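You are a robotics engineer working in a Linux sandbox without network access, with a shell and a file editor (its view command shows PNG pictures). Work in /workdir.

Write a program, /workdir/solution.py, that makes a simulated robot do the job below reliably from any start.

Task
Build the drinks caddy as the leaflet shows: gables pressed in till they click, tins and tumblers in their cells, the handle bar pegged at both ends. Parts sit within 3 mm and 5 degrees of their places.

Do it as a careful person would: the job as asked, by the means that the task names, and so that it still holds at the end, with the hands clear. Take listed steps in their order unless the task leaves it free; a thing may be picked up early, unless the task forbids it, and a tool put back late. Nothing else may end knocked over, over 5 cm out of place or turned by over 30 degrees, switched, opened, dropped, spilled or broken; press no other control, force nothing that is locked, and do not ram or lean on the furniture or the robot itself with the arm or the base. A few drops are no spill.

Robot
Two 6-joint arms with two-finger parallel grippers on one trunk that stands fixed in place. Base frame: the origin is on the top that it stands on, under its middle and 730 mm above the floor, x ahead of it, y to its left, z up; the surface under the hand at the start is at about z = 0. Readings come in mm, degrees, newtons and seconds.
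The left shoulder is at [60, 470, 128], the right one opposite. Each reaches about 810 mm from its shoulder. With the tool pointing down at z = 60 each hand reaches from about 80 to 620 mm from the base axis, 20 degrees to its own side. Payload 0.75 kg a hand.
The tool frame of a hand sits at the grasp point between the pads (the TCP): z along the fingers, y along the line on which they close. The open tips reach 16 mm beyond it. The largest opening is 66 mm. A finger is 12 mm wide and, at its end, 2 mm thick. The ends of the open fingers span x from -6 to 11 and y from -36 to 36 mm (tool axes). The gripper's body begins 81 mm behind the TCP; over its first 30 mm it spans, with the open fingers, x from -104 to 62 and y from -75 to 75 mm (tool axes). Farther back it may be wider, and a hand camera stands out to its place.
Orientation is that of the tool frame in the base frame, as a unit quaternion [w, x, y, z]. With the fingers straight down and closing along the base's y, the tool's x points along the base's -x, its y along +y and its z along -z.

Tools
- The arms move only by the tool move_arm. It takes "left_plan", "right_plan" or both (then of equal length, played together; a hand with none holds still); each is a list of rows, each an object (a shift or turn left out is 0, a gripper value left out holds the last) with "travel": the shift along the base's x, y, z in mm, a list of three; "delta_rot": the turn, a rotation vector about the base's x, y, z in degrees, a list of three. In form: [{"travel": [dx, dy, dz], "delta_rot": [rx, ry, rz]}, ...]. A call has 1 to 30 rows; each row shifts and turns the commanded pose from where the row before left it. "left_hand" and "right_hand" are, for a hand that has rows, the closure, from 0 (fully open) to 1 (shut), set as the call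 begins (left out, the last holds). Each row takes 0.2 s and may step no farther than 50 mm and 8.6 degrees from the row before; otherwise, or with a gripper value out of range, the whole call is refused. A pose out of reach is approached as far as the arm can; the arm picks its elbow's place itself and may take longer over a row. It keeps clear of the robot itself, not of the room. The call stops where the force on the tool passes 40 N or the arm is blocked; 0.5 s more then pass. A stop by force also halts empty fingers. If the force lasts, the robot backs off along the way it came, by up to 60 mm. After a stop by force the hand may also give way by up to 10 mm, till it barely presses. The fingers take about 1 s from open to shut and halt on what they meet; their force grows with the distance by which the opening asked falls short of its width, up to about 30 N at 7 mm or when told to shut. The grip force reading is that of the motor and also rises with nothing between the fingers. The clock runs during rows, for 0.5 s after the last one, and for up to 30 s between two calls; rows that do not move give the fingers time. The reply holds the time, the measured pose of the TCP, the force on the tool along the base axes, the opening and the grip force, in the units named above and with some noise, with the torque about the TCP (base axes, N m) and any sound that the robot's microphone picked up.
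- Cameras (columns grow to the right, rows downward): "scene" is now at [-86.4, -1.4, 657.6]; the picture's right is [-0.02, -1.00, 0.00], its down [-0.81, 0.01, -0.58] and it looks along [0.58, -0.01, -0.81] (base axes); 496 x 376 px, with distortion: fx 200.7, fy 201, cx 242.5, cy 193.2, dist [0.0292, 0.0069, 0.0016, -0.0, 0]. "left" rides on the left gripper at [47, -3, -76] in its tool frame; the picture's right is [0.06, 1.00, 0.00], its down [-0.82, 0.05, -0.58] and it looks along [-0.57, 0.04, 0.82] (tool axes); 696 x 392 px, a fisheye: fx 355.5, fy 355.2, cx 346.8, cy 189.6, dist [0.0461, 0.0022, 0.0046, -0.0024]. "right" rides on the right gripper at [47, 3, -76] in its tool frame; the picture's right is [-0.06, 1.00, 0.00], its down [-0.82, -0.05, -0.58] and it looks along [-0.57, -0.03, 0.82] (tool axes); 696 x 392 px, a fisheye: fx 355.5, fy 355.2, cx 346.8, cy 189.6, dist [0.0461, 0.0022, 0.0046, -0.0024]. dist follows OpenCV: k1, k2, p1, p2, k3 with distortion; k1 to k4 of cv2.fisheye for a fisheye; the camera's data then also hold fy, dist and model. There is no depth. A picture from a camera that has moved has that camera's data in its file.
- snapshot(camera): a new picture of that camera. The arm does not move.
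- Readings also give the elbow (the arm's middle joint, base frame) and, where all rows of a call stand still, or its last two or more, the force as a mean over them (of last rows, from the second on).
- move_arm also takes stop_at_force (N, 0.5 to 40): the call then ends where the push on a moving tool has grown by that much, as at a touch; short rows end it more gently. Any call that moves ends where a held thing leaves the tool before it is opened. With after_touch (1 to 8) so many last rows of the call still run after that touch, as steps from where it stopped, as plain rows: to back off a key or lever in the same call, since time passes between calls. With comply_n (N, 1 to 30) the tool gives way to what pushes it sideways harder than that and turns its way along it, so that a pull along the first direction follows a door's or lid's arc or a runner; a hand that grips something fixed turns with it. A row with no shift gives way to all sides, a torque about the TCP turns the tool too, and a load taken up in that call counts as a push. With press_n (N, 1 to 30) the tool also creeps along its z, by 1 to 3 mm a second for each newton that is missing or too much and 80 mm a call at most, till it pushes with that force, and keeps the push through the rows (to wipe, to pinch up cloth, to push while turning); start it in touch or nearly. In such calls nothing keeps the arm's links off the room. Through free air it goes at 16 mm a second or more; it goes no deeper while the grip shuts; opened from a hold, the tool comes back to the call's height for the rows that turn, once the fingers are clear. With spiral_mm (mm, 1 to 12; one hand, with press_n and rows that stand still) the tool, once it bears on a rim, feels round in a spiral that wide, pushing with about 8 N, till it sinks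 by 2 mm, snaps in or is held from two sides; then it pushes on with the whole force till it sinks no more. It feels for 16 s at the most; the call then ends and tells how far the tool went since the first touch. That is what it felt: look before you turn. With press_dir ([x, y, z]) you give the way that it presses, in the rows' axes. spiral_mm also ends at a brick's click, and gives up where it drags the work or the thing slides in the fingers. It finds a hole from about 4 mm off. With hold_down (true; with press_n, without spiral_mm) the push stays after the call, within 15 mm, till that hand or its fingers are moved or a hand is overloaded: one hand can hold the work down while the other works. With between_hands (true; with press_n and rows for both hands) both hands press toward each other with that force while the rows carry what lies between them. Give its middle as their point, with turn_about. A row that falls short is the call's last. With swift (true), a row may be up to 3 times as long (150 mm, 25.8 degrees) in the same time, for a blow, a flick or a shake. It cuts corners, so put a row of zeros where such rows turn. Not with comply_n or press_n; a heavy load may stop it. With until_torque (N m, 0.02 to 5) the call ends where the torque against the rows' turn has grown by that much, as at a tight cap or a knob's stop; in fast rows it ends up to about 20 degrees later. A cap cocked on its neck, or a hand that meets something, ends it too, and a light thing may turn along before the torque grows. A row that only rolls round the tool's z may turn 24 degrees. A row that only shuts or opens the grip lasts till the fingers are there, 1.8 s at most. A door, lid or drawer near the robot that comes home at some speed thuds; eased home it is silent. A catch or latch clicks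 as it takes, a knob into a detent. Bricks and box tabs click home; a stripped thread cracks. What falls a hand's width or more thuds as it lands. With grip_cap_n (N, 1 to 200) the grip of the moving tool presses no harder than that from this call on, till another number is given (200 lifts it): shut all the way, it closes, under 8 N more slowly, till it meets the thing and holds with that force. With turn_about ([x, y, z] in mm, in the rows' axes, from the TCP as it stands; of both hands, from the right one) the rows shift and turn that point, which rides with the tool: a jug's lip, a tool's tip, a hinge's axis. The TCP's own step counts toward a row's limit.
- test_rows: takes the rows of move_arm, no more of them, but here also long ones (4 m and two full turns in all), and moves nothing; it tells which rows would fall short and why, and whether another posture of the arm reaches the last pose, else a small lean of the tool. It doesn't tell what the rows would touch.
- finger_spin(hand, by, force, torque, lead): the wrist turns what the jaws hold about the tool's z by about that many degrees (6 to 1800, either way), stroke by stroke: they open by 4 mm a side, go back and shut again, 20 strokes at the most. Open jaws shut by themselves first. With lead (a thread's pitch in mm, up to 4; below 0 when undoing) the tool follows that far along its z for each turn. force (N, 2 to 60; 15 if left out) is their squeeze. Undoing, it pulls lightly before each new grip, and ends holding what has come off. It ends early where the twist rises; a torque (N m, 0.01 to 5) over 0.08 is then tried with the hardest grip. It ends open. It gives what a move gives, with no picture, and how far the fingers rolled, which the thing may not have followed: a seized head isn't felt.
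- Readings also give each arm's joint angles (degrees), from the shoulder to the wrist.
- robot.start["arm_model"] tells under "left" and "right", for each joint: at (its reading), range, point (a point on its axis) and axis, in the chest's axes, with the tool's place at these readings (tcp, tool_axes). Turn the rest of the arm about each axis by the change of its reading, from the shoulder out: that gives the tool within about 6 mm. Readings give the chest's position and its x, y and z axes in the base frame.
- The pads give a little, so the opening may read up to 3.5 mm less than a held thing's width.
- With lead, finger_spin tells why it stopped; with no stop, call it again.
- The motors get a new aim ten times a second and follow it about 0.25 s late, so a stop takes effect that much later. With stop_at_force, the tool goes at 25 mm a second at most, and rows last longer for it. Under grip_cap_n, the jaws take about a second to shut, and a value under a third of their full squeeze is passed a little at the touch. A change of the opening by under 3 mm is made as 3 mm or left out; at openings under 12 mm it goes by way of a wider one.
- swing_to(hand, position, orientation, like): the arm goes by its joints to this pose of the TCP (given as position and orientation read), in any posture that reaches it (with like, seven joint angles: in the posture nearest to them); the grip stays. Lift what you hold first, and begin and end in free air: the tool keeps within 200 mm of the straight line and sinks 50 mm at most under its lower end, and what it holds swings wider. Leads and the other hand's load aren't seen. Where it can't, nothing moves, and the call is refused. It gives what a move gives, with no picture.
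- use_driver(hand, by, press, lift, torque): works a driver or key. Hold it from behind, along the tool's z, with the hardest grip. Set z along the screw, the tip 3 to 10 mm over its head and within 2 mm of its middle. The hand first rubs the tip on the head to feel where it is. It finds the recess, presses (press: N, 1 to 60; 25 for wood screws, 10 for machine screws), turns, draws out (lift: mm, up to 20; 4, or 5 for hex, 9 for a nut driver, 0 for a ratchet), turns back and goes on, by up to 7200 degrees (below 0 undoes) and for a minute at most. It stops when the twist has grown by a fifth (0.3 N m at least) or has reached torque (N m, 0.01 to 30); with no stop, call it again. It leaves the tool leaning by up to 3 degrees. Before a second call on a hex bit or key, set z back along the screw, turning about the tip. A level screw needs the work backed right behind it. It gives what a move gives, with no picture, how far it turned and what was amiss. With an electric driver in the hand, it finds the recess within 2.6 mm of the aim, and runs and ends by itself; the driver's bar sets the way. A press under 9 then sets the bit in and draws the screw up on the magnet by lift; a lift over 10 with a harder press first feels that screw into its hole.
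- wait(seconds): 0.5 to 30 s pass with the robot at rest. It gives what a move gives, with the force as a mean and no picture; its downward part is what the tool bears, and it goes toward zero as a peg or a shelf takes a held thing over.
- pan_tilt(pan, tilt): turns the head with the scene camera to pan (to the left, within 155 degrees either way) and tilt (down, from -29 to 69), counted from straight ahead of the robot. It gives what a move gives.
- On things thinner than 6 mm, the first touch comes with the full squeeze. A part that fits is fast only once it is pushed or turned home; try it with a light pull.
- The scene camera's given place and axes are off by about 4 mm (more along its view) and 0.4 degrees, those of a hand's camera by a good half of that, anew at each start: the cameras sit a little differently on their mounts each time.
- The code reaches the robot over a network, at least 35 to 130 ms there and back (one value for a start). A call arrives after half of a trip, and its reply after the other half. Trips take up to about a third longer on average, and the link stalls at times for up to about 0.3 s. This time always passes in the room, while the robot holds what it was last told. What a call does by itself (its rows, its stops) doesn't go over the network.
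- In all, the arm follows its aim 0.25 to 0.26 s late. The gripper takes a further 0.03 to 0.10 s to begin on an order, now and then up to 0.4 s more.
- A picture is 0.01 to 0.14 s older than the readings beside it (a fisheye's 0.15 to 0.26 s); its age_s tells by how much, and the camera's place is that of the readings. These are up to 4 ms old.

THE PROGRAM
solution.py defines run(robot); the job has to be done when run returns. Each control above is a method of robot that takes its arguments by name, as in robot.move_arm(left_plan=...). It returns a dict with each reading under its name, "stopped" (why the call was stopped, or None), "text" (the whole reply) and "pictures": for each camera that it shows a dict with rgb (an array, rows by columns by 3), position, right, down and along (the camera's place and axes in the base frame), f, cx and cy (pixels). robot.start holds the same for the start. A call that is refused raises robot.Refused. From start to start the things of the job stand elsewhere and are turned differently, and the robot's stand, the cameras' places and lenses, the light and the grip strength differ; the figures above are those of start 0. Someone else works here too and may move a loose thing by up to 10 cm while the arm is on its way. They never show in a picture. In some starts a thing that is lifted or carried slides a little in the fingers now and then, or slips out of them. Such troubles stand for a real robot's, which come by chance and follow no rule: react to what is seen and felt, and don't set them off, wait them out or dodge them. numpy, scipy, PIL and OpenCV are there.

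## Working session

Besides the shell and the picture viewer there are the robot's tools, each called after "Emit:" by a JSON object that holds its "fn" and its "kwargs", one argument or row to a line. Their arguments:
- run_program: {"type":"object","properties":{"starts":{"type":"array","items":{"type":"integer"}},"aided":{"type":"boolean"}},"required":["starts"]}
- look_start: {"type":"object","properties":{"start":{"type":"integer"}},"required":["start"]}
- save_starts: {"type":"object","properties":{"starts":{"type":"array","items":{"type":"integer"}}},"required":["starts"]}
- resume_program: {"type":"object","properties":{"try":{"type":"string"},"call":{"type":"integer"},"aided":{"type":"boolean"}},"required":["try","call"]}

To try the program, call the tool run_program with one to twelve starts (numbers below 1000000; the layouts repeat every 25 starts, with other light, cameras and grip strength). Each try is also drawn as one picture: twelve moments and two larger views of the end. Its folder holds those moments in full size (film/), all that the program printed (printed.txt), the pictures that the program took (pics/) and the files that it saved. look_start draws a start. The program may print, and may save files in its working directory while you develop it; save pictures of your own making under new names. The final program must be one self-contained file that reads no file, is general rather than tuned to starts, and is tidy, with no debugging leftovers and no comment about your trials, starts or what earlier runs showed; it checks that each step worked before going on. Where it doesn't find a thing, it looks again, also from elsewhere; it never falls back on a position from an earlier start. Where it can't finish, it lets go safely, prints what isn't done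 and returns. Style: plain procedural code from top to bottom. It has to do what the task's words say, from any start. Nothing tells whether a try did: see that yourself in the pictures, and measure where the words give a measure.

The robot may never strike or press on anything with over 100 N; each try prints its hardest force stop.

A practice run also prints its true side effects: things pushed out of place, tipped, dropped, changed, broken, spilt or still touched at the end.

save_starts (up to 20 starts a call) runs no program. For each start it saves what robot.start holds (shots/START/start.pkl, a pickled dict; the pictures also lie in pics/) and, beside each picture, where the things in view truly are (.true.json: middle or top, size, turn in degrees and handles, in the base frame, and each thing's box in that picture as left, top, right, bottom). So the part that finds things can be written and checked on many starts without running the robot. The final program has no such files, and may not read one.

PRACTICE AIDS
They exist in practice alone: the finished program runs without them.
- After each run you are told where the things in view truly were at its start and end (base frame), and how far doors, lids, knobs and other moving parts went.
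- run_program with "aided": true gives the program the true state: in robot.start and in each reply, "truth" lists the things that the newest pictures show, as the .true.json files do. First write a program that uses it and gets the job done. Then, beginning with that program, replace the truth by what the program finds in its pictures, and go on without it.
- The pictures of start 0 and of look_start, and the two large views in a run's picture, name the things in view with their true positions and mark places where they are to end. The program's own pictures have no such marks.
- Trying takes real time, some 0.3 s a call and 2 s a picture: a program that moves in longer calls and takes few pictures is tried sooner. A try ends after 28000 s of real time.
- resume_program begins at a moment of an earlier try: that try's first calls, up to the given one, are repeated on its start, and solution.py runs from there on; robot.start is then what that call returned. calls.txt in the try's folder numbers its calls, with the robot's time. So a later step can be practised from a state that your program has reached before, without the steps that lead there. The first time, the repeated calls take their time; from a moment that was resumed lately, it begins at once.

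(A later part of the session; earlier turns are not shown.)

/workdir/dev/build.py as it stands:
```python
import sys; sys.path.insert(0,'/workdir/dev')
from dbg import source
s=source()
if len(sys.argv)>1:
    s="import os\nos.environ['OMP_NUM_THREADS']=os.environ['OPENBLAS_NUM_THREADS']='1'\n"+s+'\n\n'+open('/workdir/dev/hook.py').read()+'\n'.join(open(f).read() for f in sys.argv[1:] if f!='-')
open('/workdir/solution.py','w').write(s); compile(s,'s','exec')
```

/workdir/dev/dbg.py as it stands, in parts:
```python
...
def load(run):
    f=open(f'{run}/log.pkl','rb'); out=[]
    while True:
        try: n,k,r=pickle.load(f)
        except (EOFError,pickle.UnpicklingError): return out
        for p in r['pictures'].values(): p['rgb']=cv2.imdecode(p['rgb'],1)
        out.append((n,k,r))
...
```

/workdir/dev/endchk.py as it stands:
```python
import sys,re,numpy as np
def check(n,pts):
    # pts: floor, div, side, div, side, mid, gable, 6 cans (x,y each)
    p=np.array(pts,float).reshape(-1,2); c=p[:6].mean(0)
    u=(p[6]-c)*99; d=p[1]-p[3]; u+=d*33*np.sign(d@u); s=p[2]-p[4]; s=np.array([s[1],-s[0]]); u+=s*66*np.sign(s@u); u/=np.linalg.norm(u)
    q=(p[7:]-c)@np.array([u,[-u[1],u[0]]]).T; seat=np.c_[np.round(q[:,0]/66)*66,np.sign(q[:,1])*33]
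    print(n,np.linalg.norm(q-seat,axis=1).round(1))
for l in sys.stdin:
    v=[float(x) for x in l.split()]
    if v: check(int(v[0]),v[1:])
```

```bash
cd /workdir && python dev/endchk.py <<'E'
171 237 -16 213 -39 282 -63 261 7 191 32 237 -15 308 53 167 -38 212 -85 213 8 260 -38 261 55 307 7
180 246 -15 260 15 186 12 233 -45 306 -42 246 -15 205 -106 190 -62 303 33 217 -2 277 -29 243 59 249 -89
181 194 60 195 93 260 58 193 26 128 62 194 60 197 159 229 126 160 62 227 59 159 -5 225 -8 162 127
182 231 20 243 51 170 44 220 -11 293 -3 231 20 266 113 178 -30 263 9 201 32 285 70 222 94 239 -53
183 214 -7 208 -40 279 -18 219 26 148 4 214 -7 197 -105 170 -66 246 -12 182 -1 257 53 192 63 235 -76
184 210 178 229 205 265 141 192 150 155 215 211 178 155 95 146 143 201 105 185 196 238 159 221 253 275 214
185 252 -2 237 -32 311 -32 267 27 193 27 251 -2 296 87 194 -46 311 42 223 13 252 -75 250 72 281 -16
186 192 -1 209 28 134 30 177 -30 250 -33 193 -1 144 -88 132 -44 222 -17 163 14 254 41 196 73 190 -75
187 197 78 204 110 262 65 191 45 133 91 197 78 217 176 244 135 178 148 229 71 152 19 217 4 165 85
188 216 62 201 33 274 31 231 92 158 92 216 62 170 -26 157 17 246 47 188 77 276 105 216 135 216 -12
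E
./lf 053_start184 0 2000 170 ' fit |TRUE| at |bear|let go|got|after|release' | sed -n '/berry tin/,$p' | head -90
```

```text
171 [0.7 0.2 1.  1.5 1.3 0.8]
180 [1.1 1.5 1.1 0.9 0.4 0.3]
181 [1.2 1.5 0.2 0.1 0.9 1. ]
182 [0.8 0.9 0.6 0.6 1.8 0.2]
183 [0.6 0.5 1.  0.5 0.6 1.6]
184 [1.6 0.4 2.1 0.5 2.4 0.6]
185 [1.3 0.2 0.9 1.1 1.8 1.1]
186 [1.  0.6 1.  0.8 0.7 0.5]
187 [1.7 1.  0.8 0.6 2.6 0.7]
188 [2.  0.8 1.3 0.3 1.5 1.3]
402 ==== berry tin
402 plan ('left', 10) 0.1s
405 TROUBLE berry tin the berry tin is not where it was ['pick_up', 'take', 'seize', 'confirm']
405 ==== berry tin
405 plan ('left', 10) 0.1s
409 grasp berry tin left 53 [285.4 601.8 1.4] lean 0 tool [ 0. 0. -1.]
454 seats [('ber', [0.4, 0.9, 0.1])]
454 trueseats [[1.2, -0.3]]
454 ==== tumbler
454 plan ('left', 16) 0.6s
458 grasp tumbler left 53 [480. 151.1 1.6] lean 1 tool [ 0.04 -0.25 -0.97]
490 seats [('tum', [-0.4, -0.8, 0.5])]
490 trueseats [[-1.2, -0.7]]
490 ==== tumbler
490 plan ('right', 23) 0.2s
494 grasp tumbler right 53 [ 476.8 -230.3 1.6] lean 0 tool [ 0.11 0.49 -0.87]
528 seats [('tum', [-0.3, 1.4, 0.6])]
528 trueseats [[-0.1, 1.7]]
528 ==== tumbler
528 plan ('right', 41) 0.6s
532 grasp tumbler right 53 [ 430.5 -118.6 0.4] lean 0 tool [ 0.03 0.51 -0.86]
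563 seats [('tum', [-0.5, 1.0, 0.5])]
563 trueseats [[-1.2, 1.0]]
563 ==== bar
576 seats [('ora', [0.3, -0.6, -0.1]), ('lem', [0.7, -1.6, -0.1]), ('ber', [1.0, 0.4, -0.2]), ('tum', [-1.6, 0.6, 0.8]), ('tum', [0.6, 1.6, 1.1]), ('tum', [-1.7, -0.2, 0.
576 trueseats [[0.1, 0.3], [0.2, -1.0], [1.2, 0.7], [-1.2, 1.0], [-0.1, 1.7], [-1.2, 0.3]]
576 TROUBLE bar the tumbler is off its place ['review', 'check_seats', 'check_seats']
576 ==== tumbler
576 plan ('left', 13) 0.4s
580 grasp tumbler left 53 [192.7 109.7 14.1] lean 1 tool [-0.01 -0. -1. ]
606 seats [('tum', [-0.4, 0.5, 0.5])]
606 trueseats [[-0.2, -0.0]]
606 ==== tumbler
606 plan ('left', 15) 0.7s
611 grasp tumbler left 53 [261.6 114. 15.2] lean 0 tool [ 0.01 -0. -1. ]
630 seats [('tum', [-0.1, -0.4, -0.4])]
630 trueseats [[0.9, -1.3]]
630 ==== bar
638 seats [('ora', [0.5, -0.3, -0.4]), ('lem', [0.5, -1.2, -0.2]), ('ber', [1.0, 0.1, -0.1]), ('tum', [0.2, -0.1, 0.6]), ('tum', [1.1, -0.4, 0.1]), ('tum', [-1.9, 0.7, 0.
638 trueseats [[0.1, 0.3], [0.2, -1.0], [1.2, -0.3], [-0.2, -0.0], [0.9, -1.3], [-1.2, 0.3]]
638 TROUBLE bar the tumbler is off its place ['review', 'check_seats', 'check_seats']
638 ==== tumbler
638 plan ('left', 14) 0.5s
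643 grasp tumbler left 53 [128.1 106.8 11.8] lean 1 tool [-0. 0.01 -1. ]
662 seats [('tum', [0.6, -1.4, -0.8])]
662 trueseats [[-0.2, -0.7]]
662 ==== bar
666 seats [('ora', [-0.0, -0.7, -0.3]), ('lem', [0.7, -1.3, -0.7]), ('ber', [0.8, 0.6, -0.3]), ('tum', [1.0, -0.1, 0.1]), ('tum', [0.8, 0.1, 0.4]), ('tum', [0.1, -1.2, 0.
666 trueseats [[0.1, 0.3], [0.2, -1.0], [1.2, -0.3], [-0.2, -0.0], [0.9, -1.3], [-0.2, -0.7]]
666 plan None 0.0s
670 patch [400. 202. 8.] bar (([397., 204., 10.]), ([-0., -0., 1.]))
670 ==== bar
675 grasp gable left 6 [292.2 146.4 13.5] lean 0 tool [ 0. -0. -1.]
684 move_caddy [ 194. 142. -177.] [ 206. 180. -123.]
696 seats [('ora', [-0.2, 0.7, -0.1]), ('lem', [1.6, -0.4, -0.1]), ('ber', [0.9, 0.8, -0.1]), ('tum', [0.6, 0.4, 0.1]), ('tum', [2.5, 0.2, 1.0]), ('tum', [-1.7, -0.7, -0.
696 trueseats [[-0.2, 1.3], [1.9, -0.5], [1.0, 1.8], [0.1, -0.5], [2.2, 0.7], [-2.0, -1.8]]
696 TROUBLE bar the tumbler is off its place ['review', 'check_seats', 'check_seats']
696 ==== tumbler
696 plan ('left', 14) 0.8s
700 grasp tumbler left 53 [271.3 218. 14.3] lean 0 tool [ 0.01 0. -1. ]
719 seats [('tum', [0.1, -1.1, -0.1])]
719 trueseats [[0.2, -0.3]]
719 ==== bar
736 seats [('ora', [-0.3, 1.0, -0.1]), ('lem', [1.4, -0.3, -0.1]), ('ber', [0.7, 0.7, 0.0]), ('tum', [0.4, -0.5, 0.2]), ('tum', [0.3, -0.1, 0.0]), ('tum', [-1.8, -2.1, 1.
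736 trueseats [[-0.2, 1.3], [1.9, -0.5], [1.0, 1.8], [0.1, -0.5], [0.2, -0.3], [-2.0, -1.8]]
736 TROUBLE bar the tumbler is off its place ['review', 'check_seats', 'check_seats']
736 ==== tumbler
736 plan ('left', 15) 0.6s
740 grasp tumbler left 53 [195.3 105.1 14.3] lean 0 tool [ 0.01 -0. -1. ]
759 seats [('tum', [0.1, 0.1, -0.8])]
759 trueseats [[0.0, 0.2]]
759 ==== bar
763 seats [('ora', [-0.3, 1.0, -0.0]), ('lem', [1.3, -0.4, -0.3]), ('ber', [0.5, 0.9, -0.5]), ('tum', [0.4, -0.4, 0.8]), ('tum', [1.2, -0.2, 0.2]), ('tum', [0.0, -0.5, 0.
763 trueseats [[-0.2, 1.3], [1.9, -0.5], [1.0, 1.8], [0.1, -0.5], [0.2, -0.3], [0.0, 0.2]]
763 plan ('left', 25) 0.0s
767 grasp bar left 16 [397. 202.7 10.3] lean 0 tool [-0.04 -0.57 -0.82]
804 bar -3.2 -> -3.9
804 seats [('bar', [0.2, 0.3, 0.4])]
804 trueseats []
804 ==== peg
804 plan ('right', 155) 15.8s
804 SWEEP right 79 [-105. 22. 32.] [90. 22. 32.]
817 patch [ 248. -204. 0.] peg False
823 patch [ 288. -313. 25.] peg False
827 patch [ 295. -346. 25.] peg False
833 patch [249. -44. 25.] peg (([253., -24., 18.]), ([ 0.23, 0.97, -0. ]))
833 plan ('right', 177) 14.7s
837 grasp peg right 52 [252.1 -24.8 17.9] lean 90 tool [-0.01 0. -1. ]
843 handover from right to set 0 29 cost 94 meeting -1 [348. 53. 143.]
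853 grasp peg left 16 [346.8 47.7 136.6] lean 23 tool [-0.17 -0.8 -0.57]
```

```bash
cd /workdir && ./tl 053_start181 "fingers met" 8 14 | cut -c1-170; ./tl 053_start186 "peg is gone" 10 16 | cut -c1-170; grep -h "cpu" runs/053*/log.txt | cut -c1-40 | tr '\n' ' '
```

```text
[359 713] trueseats [[-0.3, 1.2]]
[359 713] after [193 59 -92]
[359 713] ==== lemon tin
[359 713] plan (left, 9) 0.0s
[361 719] fit 104 confirm le:85 all:85 err 0.5 firm 0.76
[363 721] fit 105 confirm le:77 all:77 err 0.4 firm 0.77
[363 721] grasp lemon tin left 53 [432.9 269.3 0.3] lean 0 tool [0 0 -1]
[367 728] TROUBLE lemon tin the fingers met something on their way to the lemon tin [pick_up, take, seize, grasp]
[367 728] ==== lemon tin
[367 728] plan (left, 12) 0.0s
[369 735] fit 106 confirm le:5 all:5 err 0.6 firm 0.00
[369 735] fit 107 confirm le:48 all:48 err 0.5 firm 0.29
[369 735] TROUBLE lemon tin the lemon tin is not where it was [pick_up, take, seize, confirm]
[369 735] ==== lemon tin
[718 1317] fit 221 measure_bar ba:86 all:86 err 0.2 firm 0.60
[718 1317] bar 1.2 -> 0.4
[718 1317] fit 222 shows_in_seat all:84 err 0.9 firm 0.10
[718 1317] seats [(peg, [0.3, 0.2, 0.2])]
[718 1317] trueseats []
[718 1317] after [189 -0 62]
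[718 1317] ==== peg
[718 1317] plan (right, 65) 0.9s
[720 1324] fit 223 confirm pe:29 all:29 err 0.7 firm 0.01
[720 1324] TROUBLE peg the peg is gone from its place [pick_up, take, seize, confirm]
[724 1330] fit 224 measure_rack ra:55 all:55 err 1.2 firm 0.45
[724 1330] patch [320 -287 35] peg (([315., -280., 17]), ([0.64, -0.77, -0.04]))
[724 1330] ==== peg
[724 1330] plan (right, 181) 3.9s
[724 1330] SWEEP right 15 [-31 22 32] [94 22 32]
[726 1351] fit 225 measure_rack ra:44 all:44 err 0.5 firm 0.30
[764 1400] cpu 238.802342512 [720 1367] cpu 237.649355238 [675 1268] cpu 190.001100752 [718 1310] cpu 238.192295826 [692 1285] cpu 226.525536912 [929 1650] cpu 319.646512006 [704 1239] cpu 227.004335941 [798 1515] cpu 248.614668283 [676 1231] cpu 219.910845199 [740 1322] cpu 240.56521582 
```

```bash
cd /workdir && cat > /tmp/t7.py <<'E'
import sys; sys.path.insert(0,'/workdir/dev')
from ov import *
L=[x for x in load('runs/053_start181') if x[0]!='note']
for i in range(361,373):
    n,k,r=L[i]; th=r.get('truth') or []
    if isinstance(th,dict): th=th.get('things') or sum(th.values(),[])
    print(i,n,r.get('t'),r.get('left_position'),r.get('left_force'),r.get('stopped'),[(t['centre'],t['tilt']) for t in th if 'lemon' in t['name']][:1])
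E
python /tmp/t7.py
```

```text
361 snapshot None None None None [([434.0, 270.0, 44.0], 0)]
362 move_arm 721.3 [435.2, 270.3, 132.3] [11.3, -6.2, 2.0] None [([434.0, 270.0, 44.0], 0)]
363 snapshot None None None None [([434.0, 270.0, 44.0], 0)]
364 move_arm 722.3 [435.1, 270.5, 132.4] [10.7, -6.4, 1.7] None [([434.0, 270.0, 44.0], 0)]
365 move_arm 724.1 [435.6, 271.0, 105.5] [1.8, -1.2, 4.5] None [([391.0, 241.0, 44.0], 0)]
366 move_arm 726.0 [438.1, 271.4, 104.5] [3.7, 0.4, 30.1] None [([393.0, 241.0, 45.0], 2)]
367 move_arm 728.4 [436.9, 271.6, 145.9] [0.4, 1.0, -6.9] None [([392.0, 241.0, 44.0], 0)]
368 move_arm 735.0 [401.7, 331.3, 143.6] [9.6, -3.3, 1.3] None [([392.0, 241.0, 44.0], 0)]
369 snapshot None None None None [([392.0, 241.0, 44.0], 0)]
370 move_arm 738.4 [383.4, 308.0, 143.3] [-6.3, 2.7, -1.9] None [([392.0, 241.0, 44.0], 0)]
371 snapshot None None None None [([392.0, 241.0, 44.0], 0)]
372 move_arm 740.6 [392.4, 251.7, 127.2] [-9.3, 4.6, -1.9] None [([392.0, 241.0, 44.0], 0)]
```

```bash
cd /workdir && cat dev/x_drop.py; grep -n "def start_job" -A22 dev/hook.py; grep -h "slipped out" runs/04[2-9]*/log.txt runs/05*/log.txt | sed 's/^\[[0-9 ]*\] //' | cut -c1-120 | sort | uniq -c | sort -rn | head -30
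```

```text
MOST_TROUBLES=6
DROP=Record(rows=None,done=set(),rng=None,prob=0.5,kinds=list(SEATS))
_take2=take
def take(job,plan):
    if DROP.rng is None: DROP.rng=np.random.default_rng(int(abs(job.robot.start['left_position'][0]*1000+job.robot.start['right_position'][1]*77))%100000)
    if plan.part.kind in DROP.kinds and id(plan.part) not in DROP.done and entered_seat(job,plan.part) is None:
        DROP.done.add(id(plan.part))
        if DROP.rng.random()<DROP.prob: DROP.rows=int(DROP.rng.integers(3,6) if DROP.rng.random()<.6 else DROP.rng.integers(7,22))
    try: _take2(job,plan)
    except Trouble: DROP.rows=None; raise
_follow=follow
def follow(job,arm,path,still=1,free=True,**o):
    if arm.holds and DROP.rows is not None:
        if len(path)<=DROP.rows: DROP.rows-=len(path)
        else:
            k,DROP.rows=DROP.rows,None
            if k: _follow(job,arm,path[:k],0,False,**o)
            P('DROP',arm.holds.kind,arm.holds.T[:3,3].round())
            _follow(job,arm,path[k:k+3],2,False,**closure(arm,arm.hold.width+7))
            if not(arm.holds.kind=='peg' and 0): set_opening(job,arm,0)
            P('not dropped'); return _follow(job,arm,path[k+3:] or path[-1:],still,False,**o)
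    return _follow(job,arm,path,still,free,**o)
_fiv2=find_in_views
def find_in_views(job,part,views,spot):
    th=job.robot.last.get('truth') or []
    if isinstance(th,dict): th=th.get('things') or sum(th.values(),[])
    th=[(t['name'],t['centre'],t['yaw'],t['tilt']) for t in th if part.kind.split()[-1] in t['name'] and part.kind.split()[0] in t['name']]
    if part.last_seen is not None:
        DROP.n=getattr(DROP,'n',0)+1
        pickle.dump(dict(bodies=[(b.kind,b.T,[i for i,x in enumerate(job.bodies) if x is b.base],b.seat,b.done,b.last_seen,b.came_from) for b in job.bodies],part=[b is part for b in job.bodies].index(True),spot=spot,truth=th,heights=job.heights,walls=job.walls,
            views=[dict(vars(v),rgb=v.rgb.clip(0,255).astype(np.uint8)) for v in views]),open('case_%d.pkl'%(job.robot.n+DBG.off),'wb'))
    r=_fiv2(job,part,views,spot)
    if th: P('  truth',[t[1:] for t in th],'found',r and apply(part.T,(part.shape.low+part.shape.high)/2).round())
    return r
def run(robot):
  try:
    job=start_job(robot); build(job); P('BUILT'); print('BUILT')
  except Exception as e: P(traceback.format_exc()); print('FAILED',repr(e)[:100]); job=DBG.job
  leave(job)
  P('cpu',time.process_time())
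86:def start_job(robot):
87-    if robot.start['t']>0:
88-        f=open('/workdir/dev/resume.txt').read().strip(); DBG.off=int(f.split('cp_')[1][:-4])
89-        log=dbg.Log(robot); job=DBG.job=pickle.load(open(f,'rb')); job.robot=log; job.seats['peg']=SEATS['peg']; upgrade(job)
90-        for b in job.bodies: b.shape=SHAPES[b.kind]
91-        for a in job.arms.values(): a.hold=HANDLING[a.holds.kind].sets[a.hold] if a.holds else None
92-        return job
93-    job=new_job(robot); prepare(job); P('walls',job.walls,[(b.kind[:6],None if b.T is None else b.T[:3,3].round()) for b in job.bodies if b.base is None])
94-    for h,a in job.arms.items(): P(h,a.offsets,gap(np.eye(4),a.mount),a.lag)
95-    checkpoint(job)
96-    return job
97-def rel(job,part,seat):
98-    T=inverse(goal(job,part,seat))@part.T; return np.r_[T[:3,3],turn_vector(T[:3,:3])].round(1)
99-_advance=advance
100-def advance(job,arm,seat,short,pace,free=False):
101-    r=_advance(job,arm,seat,short,pace,free); P('  at',short,rel(job,arm.holds,seat),arm.force); DBG.seat=seat; return r
102-_bear=bear_on
103-def bear_on(job,arm,q,force):
104-    r=_bear(job,arm,q,force); P('  bear',force,rel(job,arm.holds,DBG.seat),arm.force); return r
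105-_mh=measure_hold
106-def measure_hold(job,arm,doubt):
107-    g=arm.grip; f=job.floor.T; r=_mh(job,arm,doubt); P('  held moved',gap(g,arm.grip).round(1),'floor',gap(f,job.floor.T).round(1)[:3],true_state(job,arm.holds)); return r
108-_grasp=grasp
      8 TROUBLE divider the divider slipped out of the fingers ['pick_up', 'take', 'take', 'go']
      5 TROUBLE tumbler the tumbler slipped out of the fingers ['set_in', 'arrive', 'reach', 'travel']
      5 TROUBLE tumbler the tumbler slipped out of the fingers ['pick_up', 'take', 'take', 'go']
      4 TROUBLE side rail the side rail slipped out of the fingers ['pick_up', 'take', 'go', 'follow']
      4 TROUBLE gable the gable slipped out of the fingers ['set_in', 'arrive', 'reach', 'travel']
      3 TROUBLE side rail the side rail slipped out of the fingers ['set_in', 'arrive', 'reach', 'travel']
      3 TROUBLE side rail the side rail slipped out of the fingers ['pick_up', 'take', 'take', 'go']
      3 TROUBLE divider the divider slipped out of the fingers ['set_in', 'arrive', 'reach', 'travel']
      2 TROUBLE tumbler the tumbler slipped out of the fingers ['pick_up', 'take', 'go', 'follow']
      2 TROUBLE peg the peg slipped out of the fingers ['set_in', 'arrive', 'reach', 'travel']
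      2 TROUBLE orange tin the orange tin slipped out of the fingers ['pick_up', 'take', 'take', 'go']
      2 TROUBLE middle rail the middle rail slipped out of the fingers ['set_in', 'arrive', 'reach', 'travel']
      2 TROUBLE lemon tin the lemon tin slipped out of the fingers ['pick_up', 'take', 'take', 'go']
      2 TROUBLE divider the divider slipped out of the fingers ['pick_up', 'take', 'go', 'follow']
      2 TROUBLE berry tin the berry tin slipped out of the fingers ['set_in', 'arrive', 'reach', 'travel']
      1 TROUBLE orange tin the orange tin slipped out of the fingers ['set_in', 'arrive', 'reach', 'travel']
      1 TROUBLE middle rail the middle rail slipped out of the fingers ['pick_up', 'take', 'take', 'go']
      1 TROUBLE middle rail the middle rail slipped out of the fingers ['pick_up', 'take', 'go', 'follow']
      1 TROUBLE lemon tin the lemon tin slipped out of the fingers ['set_in', 'arrive', 'reach', 'travel']
      1 TROUBLE gable the gable slipped out of the fingers ['get_ready', 'hand_over', 'hand_over', 'reach']
      1 TROUBLE bar the bar slipped out of the fingers ['set_in', 'arrive', 'reach', 'travel']
      1 TROUBLE bar the bar slipped out of the fingers ['pick_up', 'take', 'take', 'go']
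      1 TROUBLE bar the bar slipped out of the fingers ['pick_up', 'take', 'go', 'follow']
```

```bash
cd /workdir && sed -i 's/prob=0.5/prob=0.25/; s/^MOST_TROUBLES=6/MOST_TROUBLES=8/' dev/x_drop.py && python dev/build.py dev/x_drop.py && rm -rf runs/0[0-3]*/pics runs/0[0-3]*/fits
```

```text
(no output)
```

Emit:
{"fn": "run_program", "kwargs": {
  "starts": [189,190,191,192,193,194,195,196,197,198],
  "aided": true
}}

```text
start 189: the program ran to its end; ended at 716 s after 351 calls; force stops 1, the hardest at 40 N; side effects: none; picture: runs/054_start189/film.png
truly, at the start (base frame, mm): caddy floor middle [239.0, 159.0, 6.0], turned -177.0 degrees; divider middle [261.0, 334.0, 41.0], turned -94.0 degrees; side rail middle [119.0, -190.0, 35.0], turned -85.0 degrees; handle peg middle [231.0, -117.0, 18.0], turned 180.0 degrees; divider middle [258.0, 289.0, 41.0], turned -94.0 degrees; side rail middle [164.0, -186.0, 35.0], turned -85.0 degrees; handle peg middle [245.0, -223.0, 40.0], turned -1.0 degrees; middle rail middle [209.0, -182.0, 35.0], turned -85.0 degrees; handle bar middle [404.0, 68.0, 8.0], turned -96.0 degrees; orange powder tin middle [528.0, 418.0, 44.0], turned 108.0 degrees; steel tumbler middle [355.0, -107.0, 42.0], turned -176.0 degrees; lemon powder tin middle [408.0, 309.0, 44.0], turned 55.0 degrees; steel tumbler middle [483.0, -109.0, 42.0], turned -164.0 degrees; berry powder tin middle [408.0, 418.0, 44.0], turned 141.0 degrees; steel tumbler middle [537.0, -326.0, 42.0], turned -49.0 degrees; gable middle [268.0, 424.0, 89.0], turned -94.0 degrees
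truly, at the end (base frame, mm): caddy floor middle [209.0, 69.0, 6.0], turned -95.0 degrees; divider middle [206.0, 36.0, 32.0], turned -95.0 degrees; side rail middle [119.0, -190.0, 35.0], turned -85.0 degrees; handle peg middle [231.0, -117.0, 18.0], turned 180.0 degrees; divider middle [212.0, 102.0, 32.0], turned -95.0 degrees; side rail middle [164.0, -186.0, 35.0], turned -85.0 degrees; handle peg middle [245.0, -223.0, 40.0], turned -1.0 degrees; middle rail middle [209.0, -182.0, 35.0], turned -85.0 degrees; handle bar middle [404.0, 68.0, 8.0], turned -96.0 degrees; orange powder tin middle [528.0, 418.0, 44.0], turned 108.0 degrees; steel tumbler middle [355.0, -107.0, 42.0], turned -176.0 degrees; lemon powder tin middle [408.0, 309.0, 44.0], turned 55.0 degrees; steel tumbler middle [483.0, -109.0, 42.0], turned -164.0 degrees; berry powder tin middle [409.0, 418.0, 44.0], turned 141.0 degrees; steel tumbler middle [537.0, -326.0, 42.0], turned -49.0 degrees; gable middle [218.0, 168.0, 80.0], turned -95.0 degrees
Trying again: the divider slipped out of the fingers.
Trying again: the gable has slid in the fingers.
Trying again: the gable slipped out of the fingers.
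Trying again: the gable slipped out of the fingers.
Trying again: the caddy is not where it was.
Trying again: the caddy is not to be seen.
Trying again: the caddy is not to be seen.
Trying again: the caddy is not to be seen.
Trying again: the gable is not where it was.
FAILED Trouble('the caddy is not where it was')

start 190: the program ran to its end; ended at 1630 s after 872 calls; force stops 0; side effects: none; picture: runs/054_start190/film.png
truly, at the start (base frame, mm): caddy floor middle [224.0, 24.0, 6.0], turned -4.0 degrees; divider middle [253.0, 247.0, 41.0], turned -110.0 degrees; side rail middle [152.0, -266.0, 35.0], turned -74.0 degrees; handle peg middle [278.0, -199.0, 40.0], turned 106.0 degrees; divider middle [237.0, 205.0, 41.0], turned -110.0 degrees; side rail middle [195.0, -254.0, 35.0], turned -74.0 degrees; handle peg middle [295.0, -257.0, 40.0], turned 106.0 degrees; middle rail middle [238.0, -242.0, 35.0], turned -74.0 degrees; handle bar middle [485.0, 25.0, 8.0], turned -86.0 degrees; orange powder tin middle [496.0, 292.0, 44.0], turned 3.0 degrees; steel tumbler middle [408.0, -73.0, 42.0], turned -168.0 degrees; lemon powder tin middle [404.0, 159.0, 44.0], turned 118.0 degrees; steel tumbler middle [434.0, -210.0, 42.0], turned -94.0 degrees; berry powder tin middle [453.0, 408.0, 44.0], turned -135.0 degrees; steel tumbler middle [566.0, -328.0, 42.0], turned -70.0 degrees; gable middle [284.0, 332.0, 89.0], turned -110.0 degrees
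truly, at the end (base frame, mm): caddy floor middle [227.0, 18.0, 6.0], turned 68.0 degrees; divider middle [240.0, 49.0, 32.0], turned 68.0 degrees; side rail middle [288.0, -7.0, 37.0], turned 68.0 degrees; handle peg middle [185.0, -84.0, 148.0], turned 44.0 degrees; divider middle [215.0, -13.0, 32.0], turned -112.0 degrees; side rail middle [166.0, 43.0, 37.0], turned -112.0 degrees; handle peg middle [269.0, 121.0, 148.0], turned -155.0 degrees; middle rail middle [228.0, 18.0, 37.0], turned -112.0 degrees; handle bar middle [228.0, 19.0, 140.0], turned -112.0 degrees; orange powder tin middle [172.0, -31.0, 56.0], turned -52.0 degrees; steel tumbler middle [257.0, 5.0, 54.0], turned -157.0 degrees; lemon powder tin middle [198.0, 31.0, 56.0], turned 91.0 degrees; steel tumbler middle [233.0, -56.0, 54.0], turned 126.0 degrees; berry powder tin middle [221.0, 92.0, 56.0], turned -35.0 degrees; steel tumbler middle [282.0, 67.0, 54.0], turned 167.0 degrees; gable middle [264.0, 110.0, 80.0], turned -112.0 degrees
Trying again: the gable slipped out of the fingers.
Trying again: the side rail slipped out of the fingers.
Trying again: the side rail has slid in the fingers.
Trying again: the side rail has slid in the fingers.
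Trying again: the orange tin slipped out of the fingers.
Trying again: the lemon tin slipped out of the fingers.
Trying again: the tumbler slipped out of the fingers.
Trying again: the tumbler is off its place.
Trying again: a pose is out of the right arm's reach.
Trying again: the fingers did not get the tumbler.
BUILT

start 191: the program ran to its end; ended at 1759 s after 882 calls; force stops 0; side effects: none; picture: runs/054_start191/film.png
truly, at the start (base frame, mm): caddy floor middle [231.0, 72.0, 6.0], turned 178.0 degrees; divider middle [252.0, 280.0, 41.0], turned -95.0 degrees; side rail middle [114.0, -161.0, 35.0], turned -96.0 degrees; handle peg middle [271.0, -175.0, 40.0], turned 173.0 degrees; divider middle [249.0, 235.0, 41.0], turned -95.0 degrees; side rail middle [159.0, -165.0, 35.0], turned -96.0 degrees; handle peg middle [245.0, -228.0, 40.0], turned 7.0 degrees; middle rail middle [204.0, -170.0, 35.0], turned -96.0 degrees; handle bar middle [422.0, 115.0, 8.0], turned -97.0 degrees; orange powder tin middle [490.0, 422.0, 44.0], turned 98.0 degrees; steel tumbler middle [466.0, -108.0, 42.0], turned 110.0 degrees; lemon powder tin middle [408.0, 301.0, 44.0], turned 145.0 degrees; steel tumbler middle [488.0, -226.0, 42.0], turned -73.0 degrees; berry powder tin middle [363.0, 584.0, 44.0], turned 66.0 degrees; steel tumbler middle [568.0, -305.0, 42.0], turned 100.0 degrees; gable middle [259.0, 370.0, 89.0], turned -95.0 degrees
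truly, at the end (base frame, mm): caddy floor middle [209.0, 28.0, 6.0], turned 153.0 degrees; divider middle [238.0, 13.0, 32.0], turned -27.0 degrees; side rail middle [178.0, -30.0, 37.0], turned -27.0 degrees; handle peg middle [320.0, -202.0, 8.0], turned -99.0 degrees; divider middle [179.0, 44.0, 32.0], turned 153.0 degrees; side rail middle [239.0, 87.0, 37.0], turned -27.0 degrees; handle peg middle [227.0, -337.0, 8.0], turned -9.0 degrees; middle rail middle [209.0, 29.0, 37.0], turned 153.0 degrees; handle bar middle [422.0, 115.0, 8.0], turned -97.0 degrees; orange powder tin middle [165.0, 87.0, 56.0], turned -5.0 degrees; steel tumbler middle [134.0, 29.0, 54.0], turned -134.0 degrees; lemon powder tin middle [224.0, 57.0, 56.0], turned 101.0 degrees; steel tumbler middle [194.0, -1.0, 54.0], turned -31.0 degrees; berry powder tin middle [283.0, 27.0, 56.0], turned 66.0 degrees; steel tumbler middle [252.0, -30.0, 54.0], turned 120.0 degrees; gable middle [297.0, -17.0, 80.0], turned 153.0 degrees
Trying again: the caddy is not where it was.
Trying again: the floor is not where it was.
Trying again: the gable does not show in the fingers.
Trying again: the gable is not where it was.
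Trying again: the floor is not where it was.
Trying again: the gable is gone from its place.
Trying again: the left arm finds no free way.
Trying again: the gable is gone from its place.
Trying again: the side rail is not where it was.
Trying again: the side rail is not where it was.
Trying again: the berry tin slipped out of the fingers.
Trying again: the berry tin is off its place.
Trying again: the tumbler is off its place.
Trying again: the tumbler is off its place.
Trying again: the tumbler is off its place.
Trying again: no arm can get at the bar.
Trying again: no arm can get at the bar.
Trying again: no arm can get at the bar.
Trying again: no arm can get at the bar.
Trying again: no arm can get at the bar.
Trying again: no arm can get at the bar.
Trying again: no arm can get at the bar.
Trying again: no arm can get at the bar.
FAILED Trouble('no arm can get at the bar')

start 192: the program ran to its end; ended at 1346 s after 753 calls; force stops 0; side effects: none; picture: runs/054_start192/film.png
truly, at the start (base frame, mm): caddy floor middle [222.0, 101.0, 6.0], turned 139.0 degrees; divider middle [264.0, 325.0, 41.0], turned -85.0 degrees; side rail middle [147.0, -211.0, 35.0], turned -89.0 degrees; handle peg middle [305.0, -149.0, 18.0], turned 96.0 degrees; divider middle [268.0, 280.0, 41.0], turned -85.0 degrees; side rail middle [192.0, -211.0, 35.0], turned -89.0 degrees; handle peg middle [324.0, -214.0, 27.0], turned -78.0 degrees; middle rail middle [237.0, -210.0, 35.0], turned -89.0 degrees; handle bar middle [459.0, 119.0, 8.0], turned -80.0 degrees; orange powder tin middle [417.0, 399.0, 44.0], turned 119.0 degrees; steel tumbler middle [414.0, -102.0, 42.0], turned 115.0 degrees; lemon powder tin middle [426.0, 300.0,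 44.0], turned 146.0 degrees; steel tumbler middle [373.0, -210.0, 42.0], turned 102.0 degrees; berry powder tin middle [378.0, 561.0, 44.0], turned -34.0 degrees; steel tumbler middle [546.0, -178.0, 42.0], turned -109.0 degrees; gable middle [256.0, 415.0, 89.0], turned -85.0 degrees
truly, at the end (base frame, mm): caddy floor middle [211.0, 39.0, 6.0], turned 74.0 degrees; divider middle [202.0, 7.0, 32.0], turned -106.0 degrees; side rail middle [147.0, 57.0, 37.0], turned -106.0 degrees; handle peg middle [240.0, 146.0, 148.0], turned -118.0 degrees; divider middle [220.0, 71.0, 32.0], turned -106.0 degrees; side rail middle [274.0, 21.0, 37.0], turned -106.0 degrees; handle peg middle [181.0, -68.0, 148.0], turned -98.0 degrees; middle rail middle [211.0, 39.0, 37.0], turned -106.0 degrees; handle bar middle [211.0, 39.0, 140.0], turned -106.0 degrees; orange powder tin middle [163.0, -16.0, 56.0], turned -10.0 degrees; steel tumbler middle [242.0, 31.0, 54.0], turned 132.0 degrees; lemon powder tin middle [178.0, 48.0, 56.0], turned -3.0 degrees; steel tumbler middle [225.0, -34.0, 54.0], turned 149.0 degrees; berry powder tin middle [195.0, 110.0, 56.0], turned -67.0 degrees; steel tumbler middle [262.0, 92.0, 54.0], turned -77.0 degrees; gable middle [238.0, 134.0, 80.0], turned -106.0 degrees
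Trying again: the gable slipped out of the fingers.
Trying again: the tumbler is gone from its place.
Trying again: the tumbler is not where it was.
Trying again: the bar slipped out of the fingers.
Trying again: the peg has turned in the fingers.
BUILT

start 193: the program ran to its end; ended at 1633 s after 848 calls; force stops 1, the hardest at 48 N; side effects: none; picture: runs/054_start193/film.png
truly, at the start (base frame, mm): caddy floor middle [285.0, -4.0, 6.0], turned -105.0 degrees; divider middle [161.0, 245.0, 41.0], turned -82.0 degrees; side rail middle [212.0, -321.0, 35.0], turned -79.0 degrees; handle peg middle [361.0, -225.0, 26.0], turned -160.0 degrees; divider middle [168.0, 201.0, 41.0], turned -82.0 degrees; side rail middle [256.0, -312.0, 35.0], turned -79.0 degrees; handle peg middle [410.0, -381.0, 26.0], turned 9.0 degrees; middle rail middle [300.0, -304.0, 35.0], turned -79.0 degrees; handle bar middle [466.0, -4.0, 8.0], turned 71.0 degrees; orange powder tin middle [468.0, 270.0, 44.0], turned -121.0 degrees; steel tumbler middle [438.0, -212.0, 42.0], turned -10.0 degrees; lemon powder tin middle [382.0, 218.0, 44.0], turned -91.0 degrees; steel tumbler middle [573.0, -303.0, 42.0], turned -16.0 degrees; berry powder tin middle [318.0, 341.0, 44.0], turned 46.0 degrees; steel tumbler middle [595.0, -401.0, 42.0], turned -132.0 degrees; gable middle [148.0, 334.0, 89.0], turned -82.0 degrees
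truly, at the end (base frame, mm): caddy floor middle [254.0, -42.0, 6.0], turned -137.0 degrees; divider middle [229.0, -64.0, 32.0], turned 43.0 degrees; side rail middle [209.0, 6.0, 37.0], turned -137.0 degrees; handle peg middle [173.0, -117.0, 148.0], turned 169.0 degrees; divider middle [278.0, -19.0, 32.0], turned 43.0 degrees; side rail middle [299.0, -90.0, 37.0], turned -137.0 degrees; handle peg middle [336.0, 34.0, 148.0], turned 103.0 degrees; middle rail middle [254.0, -42.0, 37.0], turned 43.0 degrees; handle bar middle [254.0, -42.0, 140.0], turned 43.0 degrees; orange powder tin middle [182.0, -64.0, 56.0], turned -180.0 degrees; steel tumbler middle [276.0, -66.0, 54.0], turned 6.0 degrees; lemon powder tin middle [231.0, -18.0, 56.0], turned 71.0 degrees; steel tumbler middle [325.0, -22.0, 54.0], turned 55.0 degrees; berry powder tin middle [280.0, 27.0, 56.0], turned 25.0 degrees; steel tumbler middle [227.0, -111.0, 54.0], turned -116.0 degrees; gable middle [181.0, -110.0, 80.0], turned 43.0 degrees
Trying again: the orange tin slipped out of the fingers.
Trying again: the lemon tin slipped out of the fingers.
Trying again: the fingers met something on their way to the lemon tin.
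Trying again: the fingers met something on their way to the lemon tin.
Trying again: the berry tin is not where it was.
Trying again: the tumbler slipped out of the fingers.
Trying again: the tumbler is off its place.
Trying again: the tumbler is off its place.
Trying again: the bar slipped out of the fingers.
BUILT

start 194: the program ran to its end; ended at 1648 s after 852 calls; force stops 0; side effects: none; picture: runs/054_start194/film.png
truly, at the start (base frame, mm): caddy floor middle [223.0, 91.0, 6.0], turned -117.0 degrees; divider middle [247.0, 356.0, 41.0], turned -113.0 degrees; side rail middle [160.0, -257.0, 35.0], turned -64.0 degrees; handle peg middle [375.0, -21.0, 26.0], turned 157.0 degrees; divider middle [229.0, 315.0, 41.0], turned -113.0 degrees; side rail middle [201.0, -238.0, 35.0], turned -64.0 degrees; handle peg middle [299.0, -223.0, 40.0], turned 116.0 degrees; middle rail middle [241.0, -218.0, 35.0], turned -64.0 degrees; handle bar middle [429.0, 72.0, 8.0], turned -99.0 degrees; orange powder tin middle [481.0, 380.0, 44.0], turned 4.0 degrees; steel tumbler middle [451.0, -98.0, 42.0], turned 88.0 degrees; lemon powder tin middle [458.0, 282.0, 44.0], turned -149.0 degrees; steel tumbler middle [431.0, -201.0, 42.0], turned 98.0 degrees; berry powder tin middle [432.0, 468.0, 44.0], turned -78.0 degrees; steel tumbler middle [513.0, -249.0, 42.0], turned -105.0 degrees; gable middle [282.0, 439.0, 89.0], turned -113.0 degrees
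truly, at the end (base frame, mm): caddy floor middle [209.0, 42.0, 6.0], turned -119.0 degrees; divider middle [193.0, 13.0, 32.0], turned -119.0 degrees; side rail middle [151.0, 75.0, 37.0], turned 61.0 degrees; handle peg middle [263.0, 138.0, 148.0], turned -162.0 degrees; divider middle [225.0, 71.0, 32.0], turned -119.0 degrees; side rail middle [266.0, 10.0, 37.0], turned -119.0 degrees; handle peg middle [154.0, -55.0, 148.0], turned 50.0 degrees; middle rail middle [209.0, 42.0, 37.0], turned -119.0 degrees; handle bar middle [209.0, 42.0, 140.0], turned -119.0 degrees; orange powder tin middle [147.0, 1.0, 56.0], turned -49.0 degrees; steel tumbler middle [270.0, 84.0, 54.0], turned 163.0 degrees; lemon powder tin middle [180.0, 58.0, 56.0], turned 58.0 degrees; steel tumbler middle [205.0, -31.0, 54.0], turned -61.0 degrees; berry powder tin middle [211.0, 116.0, 56.0], turned 19.0 degrees; steel tumbler middle [238.0, 26.0, 54.0], turned -23.0 degrees; gable middle [257.0, 129.0, 80.0], turned -119.0 degrees
Trying again: the divider slipped out of the fingers.
Trying again: the gable slipped out of the fingers.
Trying again: the middle rail slipped out of the fingers.
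Trying again: the side rail slipped out of the fingers.
Trying again: the orange tin slipped out of the fingers.
Trying again: the orange tin is off its place.
Trying again: the bar slipped out of the fingers.
Trying again: the bar slipped out of the fingers.
Trying again: the peg slipped out of the fingers.
BUILT

start 195: the program ran to its end; ended at 1462 s after 761 calls; force stops 1, the hardest at 44 N; side effects: none; picture: runs/054_start195/film.png
truly, at the start (base frame, mm): caddy floor middle [222.0, 67.0, 6.0], turned 96.0 degrees; divider middle [284.0, 295.0, 41.0], turned -74.0 degrees; side rail middle [131.0, -277.0, 35.0], turned -58.0 degrees; handle peg middle [330.0, -129.0, 26.0], turned -30.0 degrees; divider middle [297.0, 251.0, 41.0], turned -74.0 degrees; side rail middle [170.0, -254.0, 35.0], turned -58.0 degrees; handle peg middle [266.0, -229.0, 40.0], turned 122.0 degrees; middle rail middle [208.0, -230.0, 35.0], turned -58.0 degrees; handle bar middle [475.0, 58.0, 8.0], turned 82.0 degrees; orange powder tin middle [481.0, 369.0, 44.0], turned -72.0 degrees; steel tumbler middle [382.0, 12.0, 42.0], turned 2.0 degrees; lemon powder tin middle [374.0, 99.0, 44.0], turned 79.0 degrees; steel tumbler middle [457.0, -182.0, 42.0], turned -153.0 degrees; berry powder tin middle [349.0, 516.0, 44.0], turned -12.0 degrees; steel tumbler middle [525.0, -297.0, 42.0], turned 165.0 degrees; gable middle [259.0, 381.0, 89.0], turned -74.0 degrees
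truly, at the end (base frame, mm): caddy floor middle [223.0, 66.0, 6.0], turned 96.0 degrees; divider middle [219.0, 99.0, 32.0], turned -84.0 degrees; side rail middle [288.0, 73.0, 37.0], turned 96.0 degrees; handle peg middle [210.0, 176.0, 148.0], turned 4.0 degrees; divider middle [226.0, 33.0, 32.0], turned 96.0 degrees; side rail middle [157.0, 59.0, 37.0], turned 96.0 degrees; handle peg middle [234.0, -45.0, 148.0], turned 81.0 degrees; middle rail middle [223.0, 66.0, 37.0], turned -84.0 degrees; handle bar middle [223.0, 65.0, 140.0], turned 96.0 degrees; orange powder tin middle [249.0, 136.0, 56.0], turned 118.0 degrees; steel tumbler middle [183.0, 128.0, 54.0], turned 103.0 degrees; lemon powder tin middle [255.0, 69.0, 56.0], turned 57.0 degrees; steel tumbler middle [197.0, -3.0, 54.0], turned 170.0 degrees; berry powder tin middle [263.0, 1.0, 56.0], turned 21.0 degrees; steel tumbler middle [189.0, 63.0, 54.0], turned -147.0 degrees; gable middle [233.0, -33.0, 80.0], turned 96.0 degrees
Trying again: the divider slipped out of the fingers.
Trying again: the divider slipped out of the fingers.
Trying again: the fingers met something on their way to the gable.
Trying again: the side rail slipped out of the fingers.
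Trying again: the peg slipped out of the fingers.
BUILT

start 196: the program ran to its end; ended at 1372 s after 585 calls; force stops 2, the hardest at 40 N; side effects: none; picture: runs/054_start196/film.png
truly, at the start (base frame, mm): caddy floor middle [247.0, -10.0, 6.0], turned -97.0 degrees; divider middle [223.0, 266.0, 41.0], turned -65.0 degrees; side rail middle [208.0, -291.0, 35.0], turned -84.0 degrees; handle peg middle [359.0, -215.0, 13.0], turned 86.0 degrees; divider middle [242.0, 225.0, 41.0], turned -65.0 degrees; side rail middle [253.0, -286.0, 35.0], turned -84.0 degrees; handle peg middle [327.0, -255.0, 40.0], turned -146.0 degrees; middle rail middle [297.0, -281.0, 35.0], turned -84.0 degrees; handle bar middle [470.0, 11.0, 8.0], turned -106.0 degrees; orange powder tin middle [586.0, 264.0, 44.0], turned 124.0 degrees; steel tumbler middle [467.0, -201.0, 42.0], turned 120.0 degrees; lemon powder tin middle [380.0, 178.0, 44.0], turned -95.0 degrees; steel tumbler middle [439.0, -311.0, 42.0], turned -75.0 degrees; berry powder tin middle [459.0, 306.0, 44.0], turned -162.0 degrees; steel tumbler middle [546.0, -328.0, 42.0], turned -110.0 degrees; gable middle [185.0, 347.0, 89.0], turned -65.0 degrees
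truly, at the end (base frame, mm): caddy floor middle [216.0, 20.0, 6.0], turned -117.0 degrees; divider middle [201.0, -9.0, 32.0], turned 63.0 degrees; side rail middle [214.0, -288.0, 35.0], turned -84.0 degrees; handle peg middle [366.0, -214.0, 12.0], turned 86.0 degrees; divider middle [231.0, 50.0, 32.0], turned 62.0 degrees; side rail middle [325.0, -340.0, 31.0], turned -72.0 degrees; handle peg middle [329.0, -280.0, 18.0], turned -8.0 degrees; middle rail middle [282.0, -283.0, 29.0], turned -84.0 degrees; handle bar middle [470.0, 11.0, 8.0], turned -106.0 degrees; orange powder tin middle [586.0, 264.0, 44.0], turned 124.0 degrees; steel tumbler middle [467.0, -201.0, 42.0], turned 120.0 degrees; lemon powder tin middle [380.0, 178.0, 44.0], turned -95.0 degrees; steel tumbler middle [439.0, -311.0, 42.0], turned -75.0 degrees; berry powder tin middle [459.0, 306.0, 44.0], turned -162.0 degrees; steel tumbler middle [546.0, -328.0, 42.0], turned -110.0 degrees; gable middle [262.0, 109.0, 80.0], turned 62.0 degrees
Trying again: the middle rail slipped out of the fingers.
Trying again: the fingers met something on their way to the middle rail.
Trying again: the fingers met something on their way to the middle rail.
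Trying again: the middle rail is not where it was.
Trying again: the middle rail is gone from its place.
Trying again: no middle rail is to be found.
Trying again: no middle rail is to be found.
Trying again: no arm can get at the middle rail.
FAILED Trouble('no arm can get at the middle rail')

start 197: the program ran to its end; ended at 1454 s after 753 calls; force stops 0; side effects: none; picture: runs/054_start197/film.png
truly, at the start (base frame, mm): caddy floor middle [284.0, -22.0, 6.0], turned -83.0 degrees; divider middle [258.0, 196.0, 41.0], turned -79.0 degrees; side rail middle [170.0, -290.0, 35.0], turned -80.0 degrees; handle peg middle [303.0, -236.0, 40.0], turned 100.0 degrees; divider middle [266.0, 152.0, 41.0], turned -79.0 degrees; side rail middle [215.0, -282.0, 35.0], turned -80.0 degrees; handle peg middle [287.0, -312.0, 33.0], turned 83.0 degrees; middle rail middle [257.0, -275.0, 35.0], turned -80.0 degrees; handle bar middle [423.0, 15.0, 8.0], turned -94.0 degrees; orange powder tin middle [446.0, 272.0, 44.0], turned -180.0 degrees; steel tumbler middle [398.0, -235.0, 42.0], turned 77.0 degrees; lemon powder tin middle [481.0, 114.0, 44.0], turned -1.0 degrees; steel tumbler middle [559.0, -337.0, 42.0], turned -177.0 degrees; berry powder tin middle [456.0, 361.0, 44.0], turned 10.0 degrees; steel tumbler middle [408.0, -399.0, 42.0], turned -15.0 degrees; gable middle [240.0, 285.0, 89.0], turned -79.0 degrees
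truly, at the end (base frame, mm): caddy floor middle [226.0, -57.0, 6.0], turned -130.0 degrees; divider middle [204.0, -83.0, 32.0], turned -130.0 degrees; side rail middle [276.0, -100.0, 37.0], turned -130.0 degrees; handle peg middle [302.0, -244.0, 40.0], turned 102.0 degrees; divider middle [247.0, -32.0, 32.0], turned -131.0 degrees; side rail middle [175.0, -14.0, 37.0], turned -130.0 degrees; handle peg middle [286.0, -295.0, 18.0], turned 3.0 degrees; middle rail middle [226.0, -58.0, 37.0], turned -131.0 degrees; handle bar middle [423.0, 15.0, 8.0], turned -94.0 degrees; orange powder tin middle [159.0, -87.0, 56.0], turned 176.0 degrees; steel tumbler middle [288.0, -169.0, 31.0], turned 121.0 degrees; lemon powder tin middle [201.0, -37.0, 56.0], turned -66.0 degrees; steel tumbler middle [208.0, -128.0, 54.0], turned -45.0 degrees; berry powder tin middle [243.0, 13.0, 56.0], turned -5.0 degrees; steel tumbler middle [251.0, -79.0, 54.0], turned 21.0 degrees; gable middle [162.0, -133.0, 80.0], turned 49.0 degrees
Trying again: the gable slipped out of the fingers.
Trying again: the middle rail slipped out of the fingers.
Trying again: the caddy is not where it was.
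Trying again: the lemon tin slipped out of the fingers.
Trying again: a pose is out of the left arm's reach.
Trying again: the berry tin is out of reach with this grip.
Trying again: the tumbler slipped out of the fingers.
Trying again: the fingers met something on their way to the tumbler.
Trying again: the tumbler is not where it was.
Trying again: the fingers met something on their way to the tumbler.
Trying again: the tumbler is not where it was.
Trying again: the tumbler is off its place.
Trying again: the tumbler is gone from its place.
Trying again: the tumbler is gone from its place.
FAILED Trouble('no arm can get at the tumbler')

start 198: the program ran to its end; ended at 1909 s after 1044 calls; force stops 1, the hardest at 40 N; side effects: none; picture: runs/054_start198/film.png
truly, at the start (base frame, mm): caddy floor middle [271.0, 31.0, 6.0], turned -74.0 degrees; divider middle [247.0, 264.0, 41.0], turned -91.0 degrees; side rail middle [141.0, -240.0, 35.0], turned -106.0 degrees; handle peg middle [303.0, -262.0, 26.0], turned 71.0 degrees; divider middle [246.0, 219.0, 41.0], turned -91.0 degrees; side rail middle [185.0, -252.0, 35.0], turned -106.0 degrees; handle peg middle [389.0, -280.0, 26.0], turned -70.0 degrees; middle rail middle [228.0, -264.0, 35.0], turned -106.0 degrees; handle bar middle [453.0, 49.0, 8.0], turned -80.0 degrees; orange powder tin middle [446.0, 318.0, 44.0], turned -99.0 degrees; steel tumbler middle [397.0, -208.0, 42.0], turned 177.0 degrees; lemon powder tin middle [391.0, 231.0, 44.0], turned 82.0 degrees; steel tumbler middle [524.0, -237.0, 42.0], turned 59.0 degrees; berry powder tin middle [498.0, 420.0, 44.0], turned 37.0 degrees; steel tumbler middle [478.0, -347.0, 42.0], turned 84.0 degrees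; gable middle [249.0, 354.0, 89.0], turned -91.0 degrees
truly, at the end (base frame, mm): caddy floor middle [244.0, -28.0, 6.0], turned -136.0 degrees; divider middle [220.0, -51.0, 32.0], turned -136.0 degrees; side rail middle [290.0, -75.0, 37.0], turned -136.0 degrees; handle peg middle [303.0, -262.0, 26.0], turned 71.0 degrees; divider middle [268.0, -5.0, 32.0], turned 44.0 degrees; side rail middle [198.0, 20.0, 37.0], turned -136.0 degrees; handle peg middle [389.0, -280.0, 26.0], turned -70.0 degrees; middle rail middle [244.0, -27.0, 37.0], turned -136.0 degrees; handle bar middle [453.0, 49.0, 8.0], turned -80.0 degrees; orange powder tin middle [174.0, -50.0, 56.0], turned -94.0 degrees; steel tumbler middle [514.0, -304.0, 24.0], turned 178.0 degrees; lemon powder tin middle [221.0, -4.0, 56.0], turned -20.0 degrees; steel tumbler middle [315.0, -6.0, 54.0], turned 100.0 degrees; berry powder tin middle [268.0, 42.0, 56.0], turned -151.0 degrees; steel tumbler middle [267.0, -51.0, 54.0], turned 114.0 degrees; gable middle [315.0, 41.0, 80.0], turned -136.0 degrees
Trying again: the divider slipped out of the fingers.
Trying again: the divider slipped out of the fingers.
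Trying again: the gable has slid in the fingers.
Trying again: the floor is gone from its place.
Trying again: the caddy is not where it was.
Trying again: the gable is gone from its place.
Trying again: the left arm was stopped on its way.
Trying again: the middle rail is not where it was.
Trying again: the middle rail is not where it was.
Trying again: the side rail slipped out of the fingers.
Trying again: the side rail does not go in.
Trying again: the side rail does not go in.
Trying again: the side rail has slid in the fingers.
Trying again: the orange tin is gone from its place.
Trying again: the lemon tin is gone from its place.
Trying again: the lemon tin is off its place.
Trying again: the berry tin is gone from its place.
Trying again: the tumbler slipped out of the fingers.
Trying again: the tumbler is out of reach with this grip.
Trying again: the fingers met something on their way to the tumbler.
Trying again: the tumbler is not where it was.
Trying again: the tumbler is not where it was.
Trying again: the fingers did not get the tumbler.
Trying again: the fingers did not get the tumbler.
Trying again: the fingers did not get the tumbler.
FAILED Trouble('the fingers did not get the tumbler')
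```

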